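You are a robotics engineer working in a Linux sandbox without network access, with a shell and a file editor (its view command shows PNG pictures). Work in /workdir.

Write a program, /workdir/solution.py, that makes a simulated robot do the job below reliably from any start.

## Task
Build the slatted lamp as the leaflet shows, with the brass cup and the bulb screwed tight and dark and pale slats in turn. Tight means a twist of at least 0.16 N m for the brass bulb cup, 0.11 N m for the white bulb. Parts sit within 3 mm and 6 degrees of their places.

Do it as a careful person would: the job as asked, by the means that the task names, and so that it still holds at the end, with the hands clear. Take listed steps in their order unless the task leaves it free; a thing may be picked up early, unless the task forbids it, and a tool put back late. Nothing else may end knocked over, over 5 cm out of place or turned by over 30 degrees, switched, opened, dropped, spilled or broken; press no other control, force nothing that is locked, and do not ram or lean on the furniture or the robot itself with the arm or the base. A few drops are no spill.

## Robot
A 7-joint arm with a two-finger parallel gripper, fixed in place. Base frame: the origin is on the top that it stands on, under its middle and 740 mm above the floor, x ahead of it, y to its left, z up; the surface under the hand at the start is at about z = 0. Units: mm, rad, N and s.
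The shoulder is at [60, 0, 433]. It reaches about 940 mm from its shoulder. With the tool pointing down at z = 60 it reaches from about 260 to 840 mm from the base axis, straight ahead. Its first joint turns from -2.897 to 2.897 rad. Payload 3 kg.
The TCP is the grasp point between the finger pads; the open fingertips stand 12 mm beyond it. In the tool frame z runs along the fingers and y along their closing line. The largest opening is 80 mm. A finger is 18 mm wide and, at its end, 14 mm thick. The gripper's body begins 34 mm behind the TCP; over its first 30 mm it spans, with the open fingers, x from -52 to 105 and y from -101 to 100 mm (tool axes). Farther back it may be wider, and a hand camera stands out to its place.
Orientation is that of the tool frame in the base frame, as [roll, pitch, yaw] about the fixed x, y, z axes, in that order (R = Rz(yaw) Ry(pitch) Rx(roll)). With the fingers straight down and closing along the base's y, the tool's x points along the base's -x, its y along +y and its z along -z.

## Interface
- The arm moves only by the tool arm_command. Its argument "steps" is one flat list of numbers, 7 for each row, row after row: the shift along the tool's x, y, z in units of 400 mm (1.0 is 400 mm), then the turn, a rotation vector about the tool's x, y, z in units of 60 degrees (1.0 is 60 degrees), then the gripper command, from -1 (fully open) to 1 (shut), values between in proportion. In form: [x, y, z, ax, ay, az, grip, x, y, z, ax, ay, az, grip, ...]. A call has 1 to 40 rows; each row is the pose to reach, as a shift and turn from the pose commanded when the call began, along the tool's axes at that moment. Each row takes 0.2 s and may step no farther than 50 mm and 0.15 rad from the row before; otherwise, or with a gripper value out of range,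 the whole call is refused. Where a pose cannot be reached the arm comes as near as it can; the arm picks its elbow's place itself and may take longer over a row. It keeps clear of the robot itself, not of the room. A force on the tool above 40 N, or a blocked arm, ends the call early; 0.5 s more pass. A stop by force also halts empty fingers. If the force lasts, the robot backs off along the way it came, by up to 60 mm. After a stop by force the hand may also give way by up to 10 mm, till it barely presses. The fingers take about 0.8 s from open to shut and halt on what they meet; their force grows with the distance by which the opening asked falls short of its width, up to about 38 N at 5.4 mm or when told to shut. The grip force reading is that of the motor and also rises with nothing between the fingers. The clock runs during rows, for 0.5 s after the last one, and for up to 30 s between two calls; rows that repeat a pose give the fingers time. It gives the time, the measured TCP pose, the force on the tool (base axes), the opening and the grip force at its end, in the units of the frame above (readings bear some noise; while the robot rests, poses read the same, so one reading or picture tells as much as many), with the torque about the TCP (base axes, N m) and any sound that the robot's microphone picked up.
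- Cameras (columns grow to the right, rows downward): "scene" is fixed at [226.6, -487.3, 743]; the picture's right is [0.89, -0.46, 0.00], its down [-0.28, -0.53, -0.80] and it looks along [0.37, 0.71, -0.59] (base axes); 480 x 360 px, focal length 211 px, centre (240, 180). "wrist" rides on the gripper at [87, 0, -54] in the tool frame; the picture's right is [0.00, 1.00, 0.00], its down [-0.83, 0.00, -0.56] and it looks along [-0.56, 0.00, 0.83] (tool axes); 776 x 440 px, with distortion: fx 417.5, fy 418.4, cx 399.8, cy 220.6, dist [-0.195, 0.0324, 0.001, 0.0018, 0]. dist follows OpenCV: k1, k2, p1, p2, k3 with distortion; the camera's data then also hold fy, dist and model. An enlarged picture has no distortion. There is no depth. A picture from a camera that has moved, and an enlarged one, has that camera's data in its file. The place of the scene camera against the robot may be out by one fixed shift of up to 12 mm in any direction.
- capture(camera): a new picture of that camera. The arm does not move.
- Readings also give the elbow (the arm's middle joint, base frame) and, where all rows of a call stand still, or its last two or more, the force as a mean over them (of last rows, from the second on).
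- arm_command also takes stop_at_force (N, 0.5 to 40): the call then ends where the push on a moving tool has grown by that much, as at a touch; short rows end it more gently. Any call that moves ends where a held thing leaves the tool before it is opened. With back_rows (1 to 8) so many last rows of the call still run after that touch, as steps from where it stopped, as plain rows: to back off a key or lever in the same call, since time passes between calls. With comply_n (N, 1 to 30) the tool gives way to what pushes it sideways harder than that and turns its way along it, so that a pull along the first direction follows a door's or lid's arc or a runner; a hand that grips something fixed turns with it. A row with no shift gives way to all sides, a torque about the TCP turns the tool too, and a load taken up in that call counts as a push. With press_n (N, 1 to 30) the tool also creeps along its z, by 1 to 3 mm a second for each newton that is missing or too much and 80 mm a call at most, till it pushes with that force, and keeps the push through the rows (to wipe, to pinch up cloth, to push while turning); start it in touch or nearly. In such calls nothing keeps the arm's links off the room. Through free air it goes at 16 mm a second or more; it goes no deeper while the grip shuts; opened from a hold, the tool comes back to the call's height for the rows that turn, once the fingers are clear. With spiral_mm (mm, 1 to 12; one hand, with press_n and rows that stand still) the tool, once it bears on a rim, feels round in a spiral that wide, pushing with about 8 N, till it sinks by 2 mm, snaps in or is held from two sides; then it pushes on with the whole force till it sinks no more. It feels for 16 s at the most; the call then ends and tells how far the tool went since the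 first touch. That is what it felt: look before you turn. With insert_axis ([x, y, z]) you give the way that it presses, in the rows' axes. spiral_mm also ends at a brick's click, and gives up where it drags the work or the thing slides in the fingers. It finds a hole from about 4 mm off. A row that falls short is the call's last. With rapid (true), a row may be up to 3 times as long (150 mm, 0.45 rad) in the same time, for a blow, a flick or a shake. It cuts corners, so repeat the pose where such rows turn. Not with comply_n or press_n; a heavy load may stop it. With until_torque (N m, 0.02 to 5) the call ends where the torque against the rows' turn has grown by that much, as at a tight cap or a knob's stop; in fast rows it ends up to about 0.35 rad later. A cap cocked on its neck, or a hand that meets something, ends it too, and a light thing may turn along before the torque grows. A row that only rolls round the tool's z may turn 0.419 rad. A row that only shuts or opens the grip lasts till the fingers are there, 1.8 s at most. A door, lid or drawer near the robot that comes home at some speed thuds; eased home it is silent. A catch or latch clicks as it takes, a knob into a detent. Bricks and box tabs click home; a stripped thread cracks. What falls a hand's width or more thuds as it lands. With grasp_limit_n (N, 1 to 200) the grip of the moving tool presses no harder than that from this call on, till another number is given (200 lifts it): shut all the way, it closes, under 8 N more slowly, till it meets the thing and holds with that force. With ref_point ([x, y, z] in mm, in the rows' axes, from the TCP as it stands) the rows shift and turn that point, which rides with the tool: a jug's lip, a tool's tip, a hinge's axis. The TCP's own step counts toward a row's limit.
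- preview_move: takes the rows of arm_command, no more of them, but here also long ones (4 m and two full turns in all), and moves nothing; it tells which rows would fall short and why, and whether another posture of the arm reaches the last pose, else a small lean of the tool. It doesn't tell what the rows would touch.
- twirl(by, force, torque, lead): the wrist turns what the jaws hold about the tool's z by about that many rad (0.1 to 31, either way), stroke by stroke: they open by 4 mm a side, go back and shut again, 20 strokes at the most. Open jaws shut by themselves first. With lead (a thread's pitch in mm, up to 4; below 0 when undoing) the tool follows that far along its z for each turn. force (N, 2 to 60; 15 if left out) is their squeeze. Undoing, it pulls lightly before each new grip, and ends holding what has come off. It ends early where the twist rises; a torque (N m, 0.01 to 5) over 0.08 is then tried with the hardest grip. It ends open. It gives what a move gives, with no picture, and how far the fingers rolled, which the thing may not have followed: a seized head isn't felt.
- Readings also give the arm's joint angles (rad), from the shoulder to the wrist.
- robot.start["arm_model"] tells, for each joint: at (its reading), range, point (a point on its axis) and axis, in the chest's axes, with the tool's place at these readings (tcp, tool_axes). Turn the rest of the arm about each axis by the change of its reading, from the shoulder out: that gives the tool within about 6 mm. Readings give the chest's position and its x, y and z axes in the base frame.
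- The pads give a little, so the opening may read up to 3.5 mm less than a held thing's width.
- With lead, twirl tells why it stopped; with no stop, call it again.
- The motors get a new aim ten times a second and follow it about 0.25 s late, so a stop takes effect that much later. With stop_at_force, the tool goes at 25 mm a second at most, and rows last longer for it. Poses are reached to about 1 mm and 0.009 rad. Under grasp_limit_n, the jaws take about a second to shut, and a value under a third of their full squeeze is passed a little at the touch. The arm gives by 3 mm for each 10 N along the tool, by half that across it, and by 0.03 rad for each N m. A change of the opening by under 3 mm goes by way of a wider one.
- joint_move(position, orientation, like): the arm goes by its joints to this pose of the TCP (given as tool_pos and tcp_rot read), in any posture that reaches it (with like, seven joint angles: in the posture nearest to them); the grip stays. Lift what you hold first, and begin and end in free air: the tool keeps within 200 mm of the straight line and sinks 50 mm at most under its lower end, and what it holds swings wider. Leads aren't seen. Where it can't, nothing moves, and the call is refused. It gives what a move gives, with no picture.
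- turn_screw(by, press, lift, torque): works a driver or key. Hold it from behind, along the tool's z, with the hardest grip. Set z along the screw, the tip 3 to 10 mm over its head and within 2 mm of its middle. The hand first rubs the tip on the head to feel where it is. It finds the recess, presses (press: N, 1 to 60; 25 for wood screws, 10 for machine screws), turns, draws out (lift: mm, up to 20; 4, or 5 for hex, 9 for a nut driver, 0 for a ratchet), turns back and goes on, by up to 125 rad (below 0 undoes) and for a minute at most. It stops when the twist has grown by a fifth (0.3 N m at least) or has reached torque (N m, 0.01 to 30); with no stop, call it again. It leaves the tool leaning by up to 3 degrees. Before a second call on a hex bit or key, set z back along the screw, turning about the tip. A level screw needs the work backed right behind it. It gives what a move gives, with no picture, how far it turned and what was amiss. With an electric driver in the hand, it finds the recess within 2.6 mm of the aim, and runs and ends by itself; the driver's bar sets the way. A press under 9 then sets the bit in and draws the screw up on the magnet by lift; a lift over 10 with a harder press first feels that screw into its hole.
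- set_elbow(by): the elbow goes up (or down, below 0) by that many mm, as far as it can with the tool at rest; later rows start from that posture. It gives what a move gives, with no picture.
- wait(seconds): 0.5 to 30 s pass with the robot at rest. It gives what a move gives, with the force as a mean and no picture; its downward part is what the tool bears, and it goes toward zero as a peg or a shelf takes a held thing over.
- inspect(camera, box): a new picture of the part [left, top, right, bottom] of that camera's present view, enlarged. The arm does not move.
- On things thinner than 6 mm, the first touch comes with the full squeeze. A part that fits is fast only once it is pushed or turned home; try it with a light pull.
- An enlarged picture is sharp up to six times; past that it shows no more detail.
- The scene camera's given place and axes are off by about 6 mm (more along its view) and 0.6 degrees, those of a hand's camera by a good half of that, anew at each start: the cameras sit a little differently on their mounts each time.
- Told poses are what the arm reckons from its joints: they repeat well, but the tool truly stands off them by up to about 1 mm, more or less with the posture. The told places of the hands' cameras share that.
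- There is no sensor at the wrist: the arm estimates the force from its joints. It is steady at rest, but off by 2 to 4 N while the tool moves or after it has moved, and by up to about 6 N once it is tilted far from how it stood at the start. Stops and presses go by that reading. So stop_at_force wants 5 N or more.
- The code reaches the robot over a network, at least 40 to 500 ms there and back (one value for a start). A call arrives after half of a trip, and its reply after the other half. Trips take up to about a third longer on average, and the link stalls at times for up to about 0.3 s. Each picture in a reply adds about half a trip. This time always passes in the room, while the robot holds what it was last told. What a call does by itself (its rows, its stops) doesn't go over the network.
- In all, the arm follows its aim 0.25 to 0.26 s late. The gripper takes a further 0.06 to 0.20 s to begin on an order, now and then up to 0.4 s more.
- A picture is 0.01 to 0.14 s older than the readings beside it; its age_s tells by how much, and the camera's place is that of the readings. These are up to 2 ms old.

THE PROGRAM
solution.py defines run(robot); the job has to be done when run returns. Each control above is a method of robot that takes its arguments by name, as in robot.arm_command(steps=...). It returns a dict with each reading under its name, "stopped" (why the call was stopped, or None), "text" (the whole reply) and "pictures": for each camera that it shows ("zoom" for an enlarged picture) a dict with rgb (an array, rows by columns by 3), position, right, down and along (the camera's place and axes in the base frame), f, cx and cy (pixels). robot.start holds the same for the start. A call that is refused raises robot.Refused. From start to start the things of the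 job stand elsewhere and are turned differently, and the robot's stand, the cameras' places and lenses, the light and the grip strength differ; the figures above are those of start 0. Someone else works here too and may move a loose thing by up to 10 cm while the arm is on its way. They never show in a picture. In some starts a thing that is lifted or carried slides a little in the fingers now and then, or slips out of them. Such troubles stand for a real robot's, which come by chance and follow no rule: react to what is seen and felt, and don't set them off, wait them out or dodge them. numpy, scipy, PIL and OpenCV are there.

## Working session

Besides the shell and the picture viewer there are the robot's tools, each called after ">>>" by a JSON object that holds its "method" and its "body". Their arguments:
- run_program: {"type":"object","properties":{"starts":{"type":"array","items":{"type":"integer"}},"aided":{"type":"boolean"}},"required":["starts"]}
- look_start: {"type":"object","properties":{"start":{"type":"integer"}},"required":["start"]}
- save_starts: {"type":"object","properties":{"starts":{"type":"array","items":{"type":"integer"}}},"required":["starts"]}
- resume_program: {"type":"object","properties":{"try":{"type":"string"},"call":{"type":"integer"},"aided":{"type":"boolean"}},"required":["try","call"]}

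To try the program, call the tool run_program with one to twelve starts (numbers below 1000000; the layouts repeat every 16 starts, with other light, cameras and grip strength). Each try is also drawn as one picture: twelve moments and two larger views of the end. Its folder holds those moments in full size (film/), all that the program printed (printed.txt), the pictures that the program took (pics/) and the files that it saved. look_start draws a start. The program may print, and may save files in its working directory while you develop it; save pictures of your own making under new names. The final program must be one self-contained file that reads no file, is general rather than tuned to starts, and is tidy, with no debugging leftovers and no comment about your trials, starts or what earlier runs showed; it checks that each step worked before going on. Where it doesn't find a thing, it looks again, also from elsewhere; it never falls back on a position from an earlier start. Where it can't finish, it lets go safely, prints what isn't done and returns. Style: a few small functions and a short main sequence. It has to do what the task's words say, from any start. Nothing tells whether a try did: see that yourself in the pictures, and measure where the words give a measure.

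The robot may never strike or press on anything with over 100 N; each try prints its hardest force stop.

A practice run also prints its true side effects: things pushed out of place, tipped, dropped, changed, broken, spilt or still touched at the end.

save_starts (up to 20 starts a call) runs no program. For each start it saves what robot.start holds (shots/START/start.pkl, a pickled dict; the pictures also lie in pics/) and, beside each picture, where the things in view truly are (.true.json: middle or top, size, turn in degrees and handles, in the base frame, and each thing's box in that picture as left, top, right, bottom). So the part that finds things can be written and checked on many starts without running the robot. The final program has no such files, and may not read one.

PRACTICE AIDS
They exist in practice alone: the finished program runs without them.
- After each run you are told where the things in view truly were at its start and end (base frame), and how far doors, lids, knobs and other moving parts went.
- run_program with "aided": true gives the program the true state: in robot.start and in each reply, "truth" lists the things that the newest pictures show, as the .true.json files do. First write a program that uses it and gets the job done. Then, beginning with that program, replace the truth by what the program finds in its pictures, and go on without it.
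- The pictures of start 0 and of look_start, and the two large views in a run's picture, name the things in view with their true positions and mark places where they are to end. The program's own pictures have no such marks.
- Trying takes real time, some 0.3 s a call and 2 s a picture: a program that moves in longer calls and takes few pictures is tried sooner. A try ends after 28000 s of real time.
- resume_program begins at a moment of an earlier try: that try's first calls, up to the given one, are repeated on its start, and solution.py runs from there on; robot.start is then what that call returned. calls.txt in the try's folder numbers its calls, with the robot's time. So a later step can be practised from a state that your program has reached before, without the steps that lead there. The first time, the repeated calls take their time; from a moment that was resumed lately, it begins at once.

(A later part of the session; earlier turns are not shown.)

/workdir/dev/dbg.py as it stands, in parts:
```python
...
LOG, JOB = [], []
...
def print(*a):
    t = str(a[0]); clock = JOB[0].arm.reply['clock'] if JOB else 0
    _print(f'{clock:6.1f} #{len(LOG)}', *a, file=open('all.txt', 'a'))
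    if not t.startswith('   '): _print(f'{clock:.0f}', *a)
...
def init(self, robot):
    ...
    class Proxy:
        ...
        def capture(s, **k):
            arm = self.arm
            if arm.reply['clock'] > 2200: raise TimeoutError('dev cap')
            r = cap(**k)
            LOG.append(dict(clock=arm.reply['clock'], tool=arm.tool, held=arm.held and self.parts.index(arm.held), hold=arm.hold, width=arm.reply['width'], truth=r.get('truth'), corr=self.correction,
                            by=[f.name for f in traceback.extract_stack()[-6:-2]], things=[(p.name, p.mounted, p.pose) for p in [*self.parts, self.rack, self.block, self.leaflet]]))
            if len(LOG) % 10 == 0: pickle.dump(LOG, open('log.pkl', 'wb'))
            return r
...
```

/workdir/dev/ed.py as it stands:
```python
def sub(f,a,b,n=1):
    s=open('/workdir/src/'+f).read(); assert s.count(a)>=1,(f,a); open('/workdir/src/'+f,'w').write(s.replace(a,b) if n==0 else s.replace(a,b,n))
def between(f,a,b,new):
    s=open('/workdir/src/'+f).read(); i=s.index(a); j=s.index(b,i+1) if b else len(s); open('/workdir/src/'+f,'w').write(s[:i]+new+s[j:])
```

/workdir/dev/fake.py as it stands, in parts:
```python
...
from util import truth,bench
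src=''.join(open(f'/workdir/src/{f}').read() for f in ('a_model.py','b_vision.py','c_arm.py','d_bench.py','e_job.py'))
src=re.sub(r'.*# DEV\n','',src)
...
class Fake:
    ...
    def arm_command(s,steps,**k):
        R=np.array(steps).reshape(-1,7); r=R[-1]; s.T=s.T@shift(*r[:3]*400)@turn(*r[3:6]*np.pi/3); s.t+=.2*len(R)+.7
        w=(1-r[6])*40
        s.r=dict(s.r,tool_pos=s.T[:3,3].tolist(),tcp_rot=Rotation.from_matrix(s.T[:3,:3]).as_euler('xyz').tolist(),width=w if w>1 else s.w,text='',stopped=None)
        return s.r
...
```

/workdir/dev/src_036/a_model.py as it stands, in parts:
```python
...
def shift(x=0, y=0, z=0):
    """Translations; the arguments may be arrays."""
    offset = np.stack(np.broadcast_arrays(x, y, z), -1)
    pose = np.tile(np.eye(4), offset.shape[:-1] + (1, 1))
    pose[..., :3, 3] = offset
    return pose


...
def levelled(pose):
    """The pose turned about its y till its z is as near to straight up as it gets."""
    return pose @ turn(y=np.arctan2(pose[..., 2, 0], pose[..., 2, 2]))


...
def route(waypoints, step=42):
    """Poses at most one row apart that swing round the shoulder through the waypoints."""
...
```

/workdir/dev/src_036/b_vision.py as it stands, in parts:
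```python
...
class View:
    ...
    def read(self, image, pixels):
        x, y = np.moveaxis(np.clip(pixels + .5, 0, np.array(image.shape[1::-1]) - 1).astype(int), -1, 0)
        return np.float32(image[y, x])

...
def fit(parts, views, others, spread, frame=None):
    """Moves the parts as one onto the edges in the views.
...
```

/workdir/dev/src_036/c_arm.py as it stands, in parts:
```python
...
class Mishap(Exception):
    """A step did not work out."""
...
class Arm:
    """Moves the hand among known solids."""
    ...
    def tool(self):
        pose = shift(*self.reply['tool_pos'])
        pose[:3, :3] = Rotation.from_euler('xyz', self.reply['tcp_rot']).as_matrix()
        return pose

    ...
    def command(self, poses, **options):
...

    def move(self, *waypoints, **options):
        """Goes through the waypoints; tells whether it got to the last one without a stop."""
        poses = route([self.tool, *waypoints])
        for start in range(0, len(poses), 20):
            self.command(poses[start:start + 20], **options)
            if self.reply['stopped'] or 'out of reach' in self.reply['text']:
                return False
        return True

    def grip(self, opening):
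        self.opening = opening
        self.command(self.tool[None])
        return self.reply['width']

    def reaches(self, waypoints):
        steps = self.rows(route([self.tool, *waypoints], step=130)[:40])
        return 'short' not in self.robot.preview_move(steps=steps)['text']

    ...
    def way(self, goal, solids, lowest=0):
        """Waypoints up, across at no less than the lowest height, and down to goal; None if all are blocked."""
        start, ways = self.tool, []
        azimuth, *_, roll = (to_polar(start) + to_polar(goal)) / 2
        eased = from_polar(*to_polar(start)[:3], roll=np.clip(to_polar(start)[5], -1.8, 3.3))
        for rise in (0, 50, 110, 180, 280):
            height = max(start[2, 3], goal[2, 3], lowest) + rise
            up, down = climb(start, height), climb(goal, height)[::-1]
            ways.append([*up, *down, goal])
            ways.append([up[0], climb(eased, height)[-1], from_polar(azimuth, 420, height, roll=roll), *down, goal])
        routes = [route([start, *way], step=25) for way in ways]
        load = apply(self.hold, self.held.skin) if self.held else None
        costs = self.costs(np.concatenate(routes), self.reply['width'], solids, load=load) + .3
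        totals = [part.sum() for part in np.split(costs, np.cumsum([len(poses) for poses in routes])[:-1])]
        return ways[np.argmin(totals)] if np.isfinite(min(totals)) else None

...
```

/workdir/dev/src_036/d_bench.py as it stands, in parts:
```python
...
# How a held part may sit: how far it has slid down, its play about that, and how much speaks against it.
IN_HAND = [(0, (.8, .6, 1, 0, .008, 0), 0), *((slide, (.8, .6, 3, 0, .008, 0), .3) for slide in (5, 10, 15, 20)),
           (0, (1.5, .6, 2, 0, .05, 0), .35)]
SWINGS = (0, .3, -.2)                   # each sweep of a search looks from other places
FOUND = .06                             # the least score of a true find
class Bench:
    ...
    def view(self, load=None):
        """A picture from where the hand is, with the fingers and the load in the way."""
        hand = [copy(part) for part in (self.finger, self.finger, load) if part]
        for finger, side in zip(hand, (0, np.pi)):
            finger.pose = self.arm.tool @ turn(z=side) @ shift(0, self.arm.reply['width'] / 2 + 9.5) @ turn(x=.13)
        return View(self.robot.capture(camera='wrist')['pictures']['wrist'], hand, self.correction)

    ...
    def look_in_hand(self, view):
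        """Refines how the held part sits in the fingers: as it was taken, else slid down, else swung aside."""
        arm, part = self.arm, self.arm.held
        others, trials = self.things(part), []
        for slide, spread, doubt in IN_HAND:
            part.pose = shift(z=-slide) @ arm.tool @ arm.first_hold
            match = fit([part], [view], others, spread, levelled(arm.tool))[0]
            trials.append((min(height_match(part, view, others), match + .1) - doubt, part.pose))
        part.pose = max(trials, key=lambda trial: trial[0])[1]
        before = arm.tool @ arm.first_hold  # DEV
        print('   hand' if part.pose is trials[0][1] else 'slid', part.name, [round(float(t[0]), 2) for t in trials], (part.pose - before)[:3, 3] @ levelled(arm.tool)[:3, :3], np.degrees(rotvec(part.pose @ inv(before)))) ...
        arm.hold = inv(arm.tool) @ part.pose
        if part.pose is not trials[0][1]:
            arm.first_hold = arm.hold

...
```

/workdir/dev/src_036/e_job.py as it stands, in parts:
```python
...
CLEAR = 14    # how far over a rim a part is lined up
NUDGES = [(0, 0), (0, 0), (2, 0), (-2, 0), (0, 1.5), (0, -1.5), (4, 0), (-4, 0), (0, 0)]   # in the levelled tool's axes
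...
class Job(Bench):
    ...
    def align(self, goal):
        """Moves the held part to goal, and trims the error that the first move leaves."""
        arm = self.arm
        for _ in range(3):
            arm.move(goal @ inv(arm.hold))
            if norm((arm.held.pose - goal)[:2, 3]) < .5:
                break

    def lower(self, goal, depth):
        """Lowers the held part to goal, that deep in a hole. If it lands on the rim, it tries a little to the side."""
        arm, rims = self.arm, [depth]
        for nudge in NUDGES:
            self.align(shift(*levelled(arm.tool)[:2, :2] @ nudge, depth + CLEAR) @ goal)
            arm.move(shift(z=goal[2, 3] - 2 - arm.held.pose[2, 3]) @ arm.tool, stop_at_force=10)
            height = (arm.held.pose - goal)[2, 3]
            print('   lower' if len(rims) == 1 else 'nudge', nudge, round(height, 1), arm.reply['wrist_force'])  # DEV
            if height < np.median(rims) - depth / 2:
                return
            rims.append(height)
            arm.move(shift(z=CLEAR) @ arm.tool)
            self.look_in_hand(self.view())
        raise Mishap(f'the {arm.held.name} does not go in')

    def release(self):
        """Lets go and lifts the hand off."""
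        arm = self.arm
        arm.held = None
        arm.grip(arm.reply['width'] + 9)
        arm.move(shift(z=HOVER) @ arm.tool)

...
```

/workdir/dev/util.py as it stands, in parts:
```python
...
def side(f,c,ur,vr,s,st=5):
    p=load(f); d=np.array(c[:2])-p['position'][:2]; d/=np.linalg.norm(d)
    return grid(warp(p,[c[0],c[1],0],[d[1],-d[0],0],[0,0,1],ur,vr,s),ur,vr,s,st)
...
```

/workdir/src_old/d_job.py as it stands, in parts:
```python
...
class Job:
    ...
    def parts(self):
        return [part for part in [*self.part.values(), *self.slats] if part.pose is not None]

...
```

View /workdir/dev/a.png

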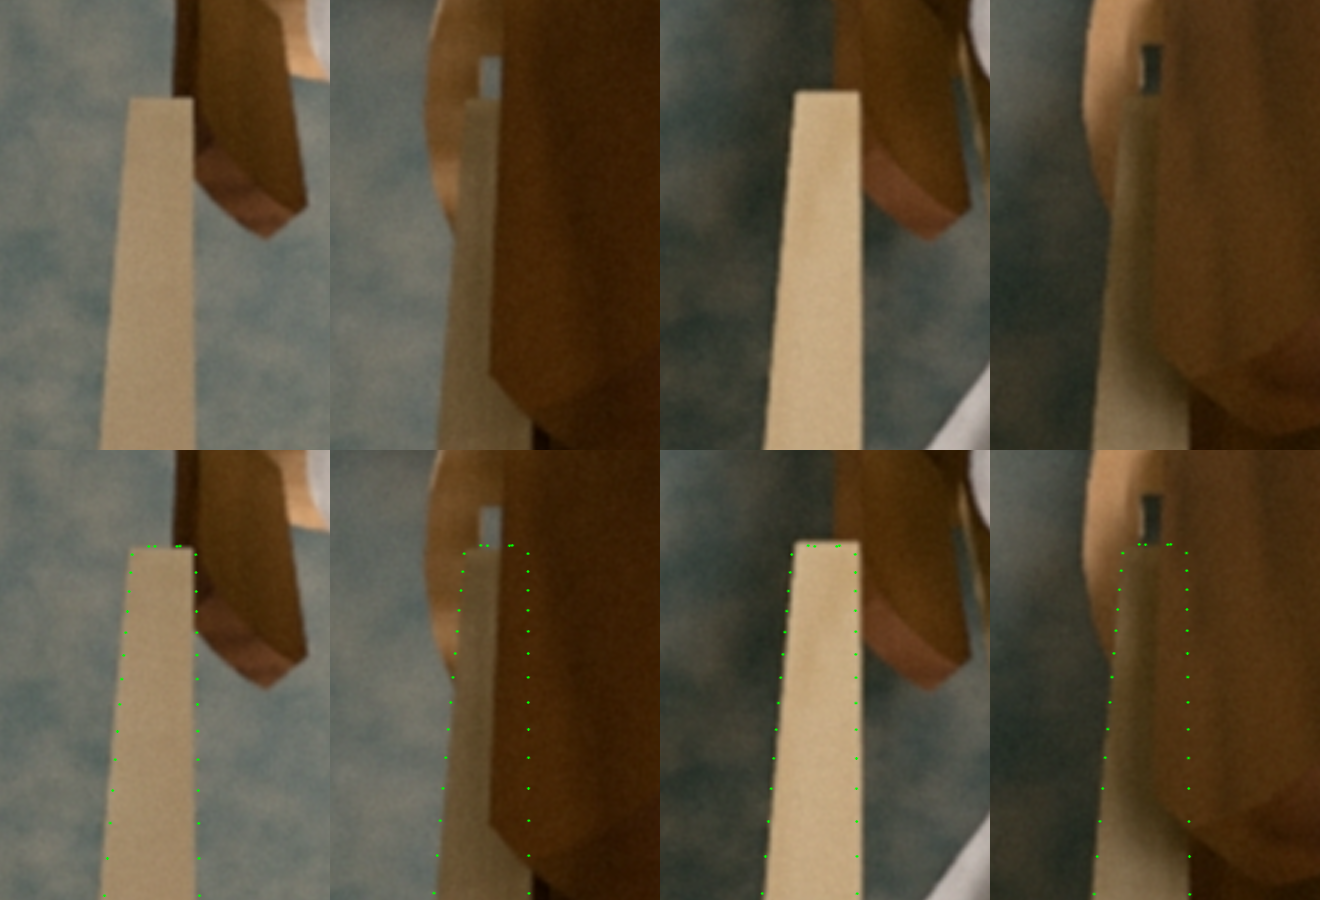

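```bash
cd /workdir; cat > /tmp/e.py <<'E'
exec(open('dev/ed.py').read())
sub('c_arm.py','totals = [part.sum() for part in','totals = [part[1:].sum() for part in')
sub('c_arm.py','''    def move(self, *waypoints, **options):
        """Goes through the waypoints; tells whether it got to the last one without a stop."""
        poses = route([self.tool, *waypoints])
''','''    def move(self, *waypoints, step=42, **options):
        """Goes through the waypoints; tells whether it got to the last one without a stop."""
        poses = route([self.tool, *waypoints], step)
''')
sub('c_arm.py','''    def grip(self, opening):''','''    def sink(self, depth):
        """Goes straight down, gently, and stops at a touch."""
        self.move(shift(z=-depth) @ self.tool, step=3.5, stop_at_force=10)

    def feel(self):
        """Presses down lightly, and feels round for the hole."""
        self.command(np.array([self.tool] * 3), press_n=8, spiral_mm=3, insert_axis=(-self.tool[2, :3]).tolist())

    def grip(self, opening):''')
between('e_job.py','    def lower(self','    def release','''    def lower(self, goal, depth):
        """Lowers the held part to goal, that deep in a hole. If it lands on the rim, it tries a little to the side."""
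        arm, part, rims = self.arm, self.arm.held, [depth]
        for nudge in NUDGES:
            self.align(shift(*levelled(arm.tool)[:2, :2] @ nudge, depth + CLEAR) @ goal)
            arm.sink((part.pose - goal)[2, 3] + (2 if part.round else 20))
            for _ in range(3):
                if part is self.hub and (part.pose - goal)[2, 3] > 6:   # its tight bore catches on the rod's thread
                    arm.feel()
                    print('feel', (part.pose - goal)[:3, 3])  # DEV
            height = (part.pose - goal)[2, 3]
            print('   lower' if len(rims) == 1 else 'nudge', nudge, round(height, 1), arm.reply['wrist_force'])  # DEV
            if height < np.median(rims) - depth / 2:
                return
            rims.append(height)
            arm.move(shift(z=CLEAR) @ arm.tool)
            self.look_in_hand(self.view())
        raise Mishap(f'the {part.name} does not go in')

''')
between('d_bench.py','IN_HAND = ','SWINGS =','''IN_HAND = [(0, (.8, .6, 1, 0, .008), 0), *((slide, (.8, .6, 3, 0, .008), .38) for slide in (5, 10, 15, 20)),
           (0, (1.5, .6, 2, 0, .05), .35)]
''')
sub('d_bench.py','fit([part], [view], others, spread, levelled(arm.tool))[0]','fit([part], [view], others, (*spread, .05 * part.round), levelled(arm.tool))[0]')
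E
python3 /tmp/e.py; grep -n "stop_at_force" src/*.py; sed -n '/pick maple ball/,/seat cherry/p' runs/036_start238/all.txt | cut -c1-140 | grep -v -E ' stop |locate'
```

```text
src/c_arm.py:71:        self.move(shift(z=-depth) @ self.tool, step=3.5, stop_at_force=10)
src/e_job.py:168:        if not arm.move(tool, stop_at_force=10):
src/e_job.py:245:        arm.move(self.bring(places) @ inv(arm.hold), stop_at_force=8)
src/e_job.py:336:        if not (arm.travel(shift(z=HOVER) @ grip, self.solids()) and arm.move(grip, stop_at_force=10)):
src/e_job.py:399:            arm.move(shift(z=-arm.tool[2, 3]) @ arm.tool, stop_at_force=6)
 180.2 #23    pick maple ball True reach 738 tilt 0 w 48.2 22.4 q [-0.4  1.3  0.1  1.1 -0.2  0.8 -1.1]
 185.6 #24    lamp 0.88 [-0.1 -0.5]
 185.6 #24    base 0.89 [-0.1 -0.   0. ]
 185.6 #24    hand maple ball [0.95, 0.65, -0.13, -0.1, -0.1, 0.6] [-0.7 -0.1  0.7] [-0.1  0.1  0. ]
 186.8 #25    lamp 0.92 [0.1 0.1]
 186.8 #25    base 0.91 [-0.1 -0.1  0. ]
 186.8 #25    hand maple ball [0.96, 0.66, -0.14, -0.1, -0.12, 0.61] [-0.5  0.2  0.8] [-0.1  0.1 -0. ]
 189.7 #25    lower (0, 0) 46.6 [-1.7, 1.0, 0.3]
 190.5 #26    hand maple ball [0.86, 0.57, -0.08, -0.11, -0.08, 0.51] [-0.6 -0.   0.8] [-0.1  0.1  0. ]
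 194.7 #26 nudge (0, 0) -2.2 [-1.1, -0.4, 2.2]
 196.7 #27    lamp 0.9 [0.2 0.1]
 196.7 #27    seat maple ball 0.97 [-0.1 -0.8  0.7]
 212.0 #28    look red disc 0.95 [-0.9  1.2  0.4]
 216.9 #28    pick red disc True reach 578 tilt 0 w 47.5 21.7 q [-0.7  0.9 -0.   1.9  0.1  0.3  0.8]
 221.8 #29    lamp 0.88 [-0.3  0.9]
 221.8 #29    base 0.93 [ 0.  -0.2  0. ]
 221.8 #29    hand red disc [0.97, 0.67, 0.05, 0.02, -0.01, 0.62] [-0.6 -0.9  0.8] [-0.2 -0.1 -0. ]
 223.1 #30    lamp 0.93 [-0.2  0.4]
 223.1 #30    base 0.98 [ 0.  -0.1  0. ]
 223.1 #30    hand red disc [0.97, 0.67, 0.07, -0.03, -0.02, 0.62] [-1.  -0.9  1.4] [-0.2 -0.1  0. ]
 225.8 #30    lower (0, 0) 38.5 [-0.6, -0.9, 0.9]
 226.6 #31    hand red disc [0.94, 0.64, 0.04, 0.01, -0.0, 0.62] [-0.8 -0.7  1.7] [ 0.4  0.2 -0. ]
 231.3 #31 nudge (0, 0) -1.6 [1.0, -2.0, 2.5]
 233.3 #32    lamp 0.9 [ 0.4 -0.3]
 233.3 #32    seat red disc 0.97 [0.1 0.9 0.6]
 243.3 #33    look cherry spool 0.9 [-1.7  0.4  0.5]
 248.5 #33    pick cherry spool True reach 584 tilt 0 w 39.6 22.1 q [-0.3  0.9  0.   1.9 -0.1  0.3  0.7]
 253.1 #34    lamp 0.93 [-0.  -0.1]
 253.1 #34    base 0.92 [-0.2  0.2  0. ]
 253.1 #34    hand cherry spool [0.98, 0.68, 0.17, 0.1, 0.08, 0.63] [-0.1 -0.7  0.4] [-0.1 -0.1 -0. ]
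 254.4 #35    lamp 0.89 [0.2 0.1]
 254.4 #35    base 0.93 [ 0.  -0.1  0. ]
 254.4 #35    hand cherry spool [0.99, 0.68, 0.12, 0.07, 0.07, 0.6] [-0.2 -0.5  0.6] [-0.1 -0.1  0. ]
 257.1 #35    lower (0, 0) 44.7 [-0.8, -0.9, 0.7]
 257.9 #36    hand cherry spool [0.97, 0.67, 0.17, -0.02, 0.1, 0.61] [-1.  -0.6  0.8] [0.3 0.2 0. ]
 260.6 #36 nudge (0, 0) 45.4 [-0.9, 1.4, 0.7]
 261.3 #37    hand cherry spool [0.99, 0.69, 0.12, 0.06, 0.13, 0.64] [-1.3 -0.5  1.4] [ 0.8  0.4 -0. ]
 263.9 #37 nudge (2, 0) 46.9 [-0.5, 0.4, 1.5]
 264.7 #38    hand cherry spool [0.98, 0.67, 0.12, 0.12, 0.13, 0.63] [-1.  -0.6  1.2] [ 0.7  0.4 -0. ]
 269.6 #38 nudge (-2, 0) -1.0 [2.1, -3.4, 2.5]
 272.3 #39    lamp 0.84 [-0.2 -0.2]
 272.3 #39    seat cherry spool 0.88 [-0.9  1.2  1.5]
```

```bash
cd /workdir; cat > /tmp/e.py <<'E'
exec(open('dev/ed.py').read())
sub('e_job.py',"arm.move(shift(z=-arm.tool[2, 3]) @ arm.tool, stop_at_force=6)","arm.sink(arm.tool[2, 3])")
E
python3 /tmp/e.py; cat > dev/drop2.py <<'E'


# ======== practice only: lets some parts fall on the way, to exercise the recoveries
_travel = Arm.travel
PLAN = {}
def travel(self, goal, solids, lowest=0, then=()):
    if not PLAN:
        rng = PLAN['rng'] = np.random.default_rng(int(abs(self.robot.start['tool_pos'][0] * 10 + self.robot.start['tool_pos'][1] * 1000)))
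        PLAN['parts'] = [JOB[0].parts[i] for i in (*rng.choice(np.arange(1, 8), 2, replace=False), *rng.choice(np.arange(8, 16), 2, replace=False))]
    if self.held in PLAN['parts'] and traceback.extract_stack()[-3].name == 'insert':
        way, rng = self.way(goal, solids, lowest), PLAN['rng']
        if way is not None and self.reaches([*way, *then]):
            PLAN['parts'].remove(self.held)
            poses = route([self.tool, *way]); k = 0 if rng.random() < .3 else int(rng.integers(0, min(max(len(poses) - 2, 1), 30)))
            rows = np.reshape(self.rows(poses[:k + 2] if k else self.tool[None]), (-1, 7)); rows[max(k - 1, 0):, 6] = 1 - (self.reply['width'] + 8) / 40
            self.reply = self.robot.arm_command(steps=rows.ravel().tolist())
            print('DROP', self.held.name, k, len(poses), self.reply['tool_pos'])
            self.reply = self.robot.wait(seconds=1)
            self.command(self.tool[None])
    return _travel(self, goal, solids, lowest, then)
Arm.travel = travel
E
sed -i "s/> 2200: raise/> 2600: raise/" dev/dbg.py; bash dev/build.sh dev/drop2.py
```

```text
1558 solution.py
```

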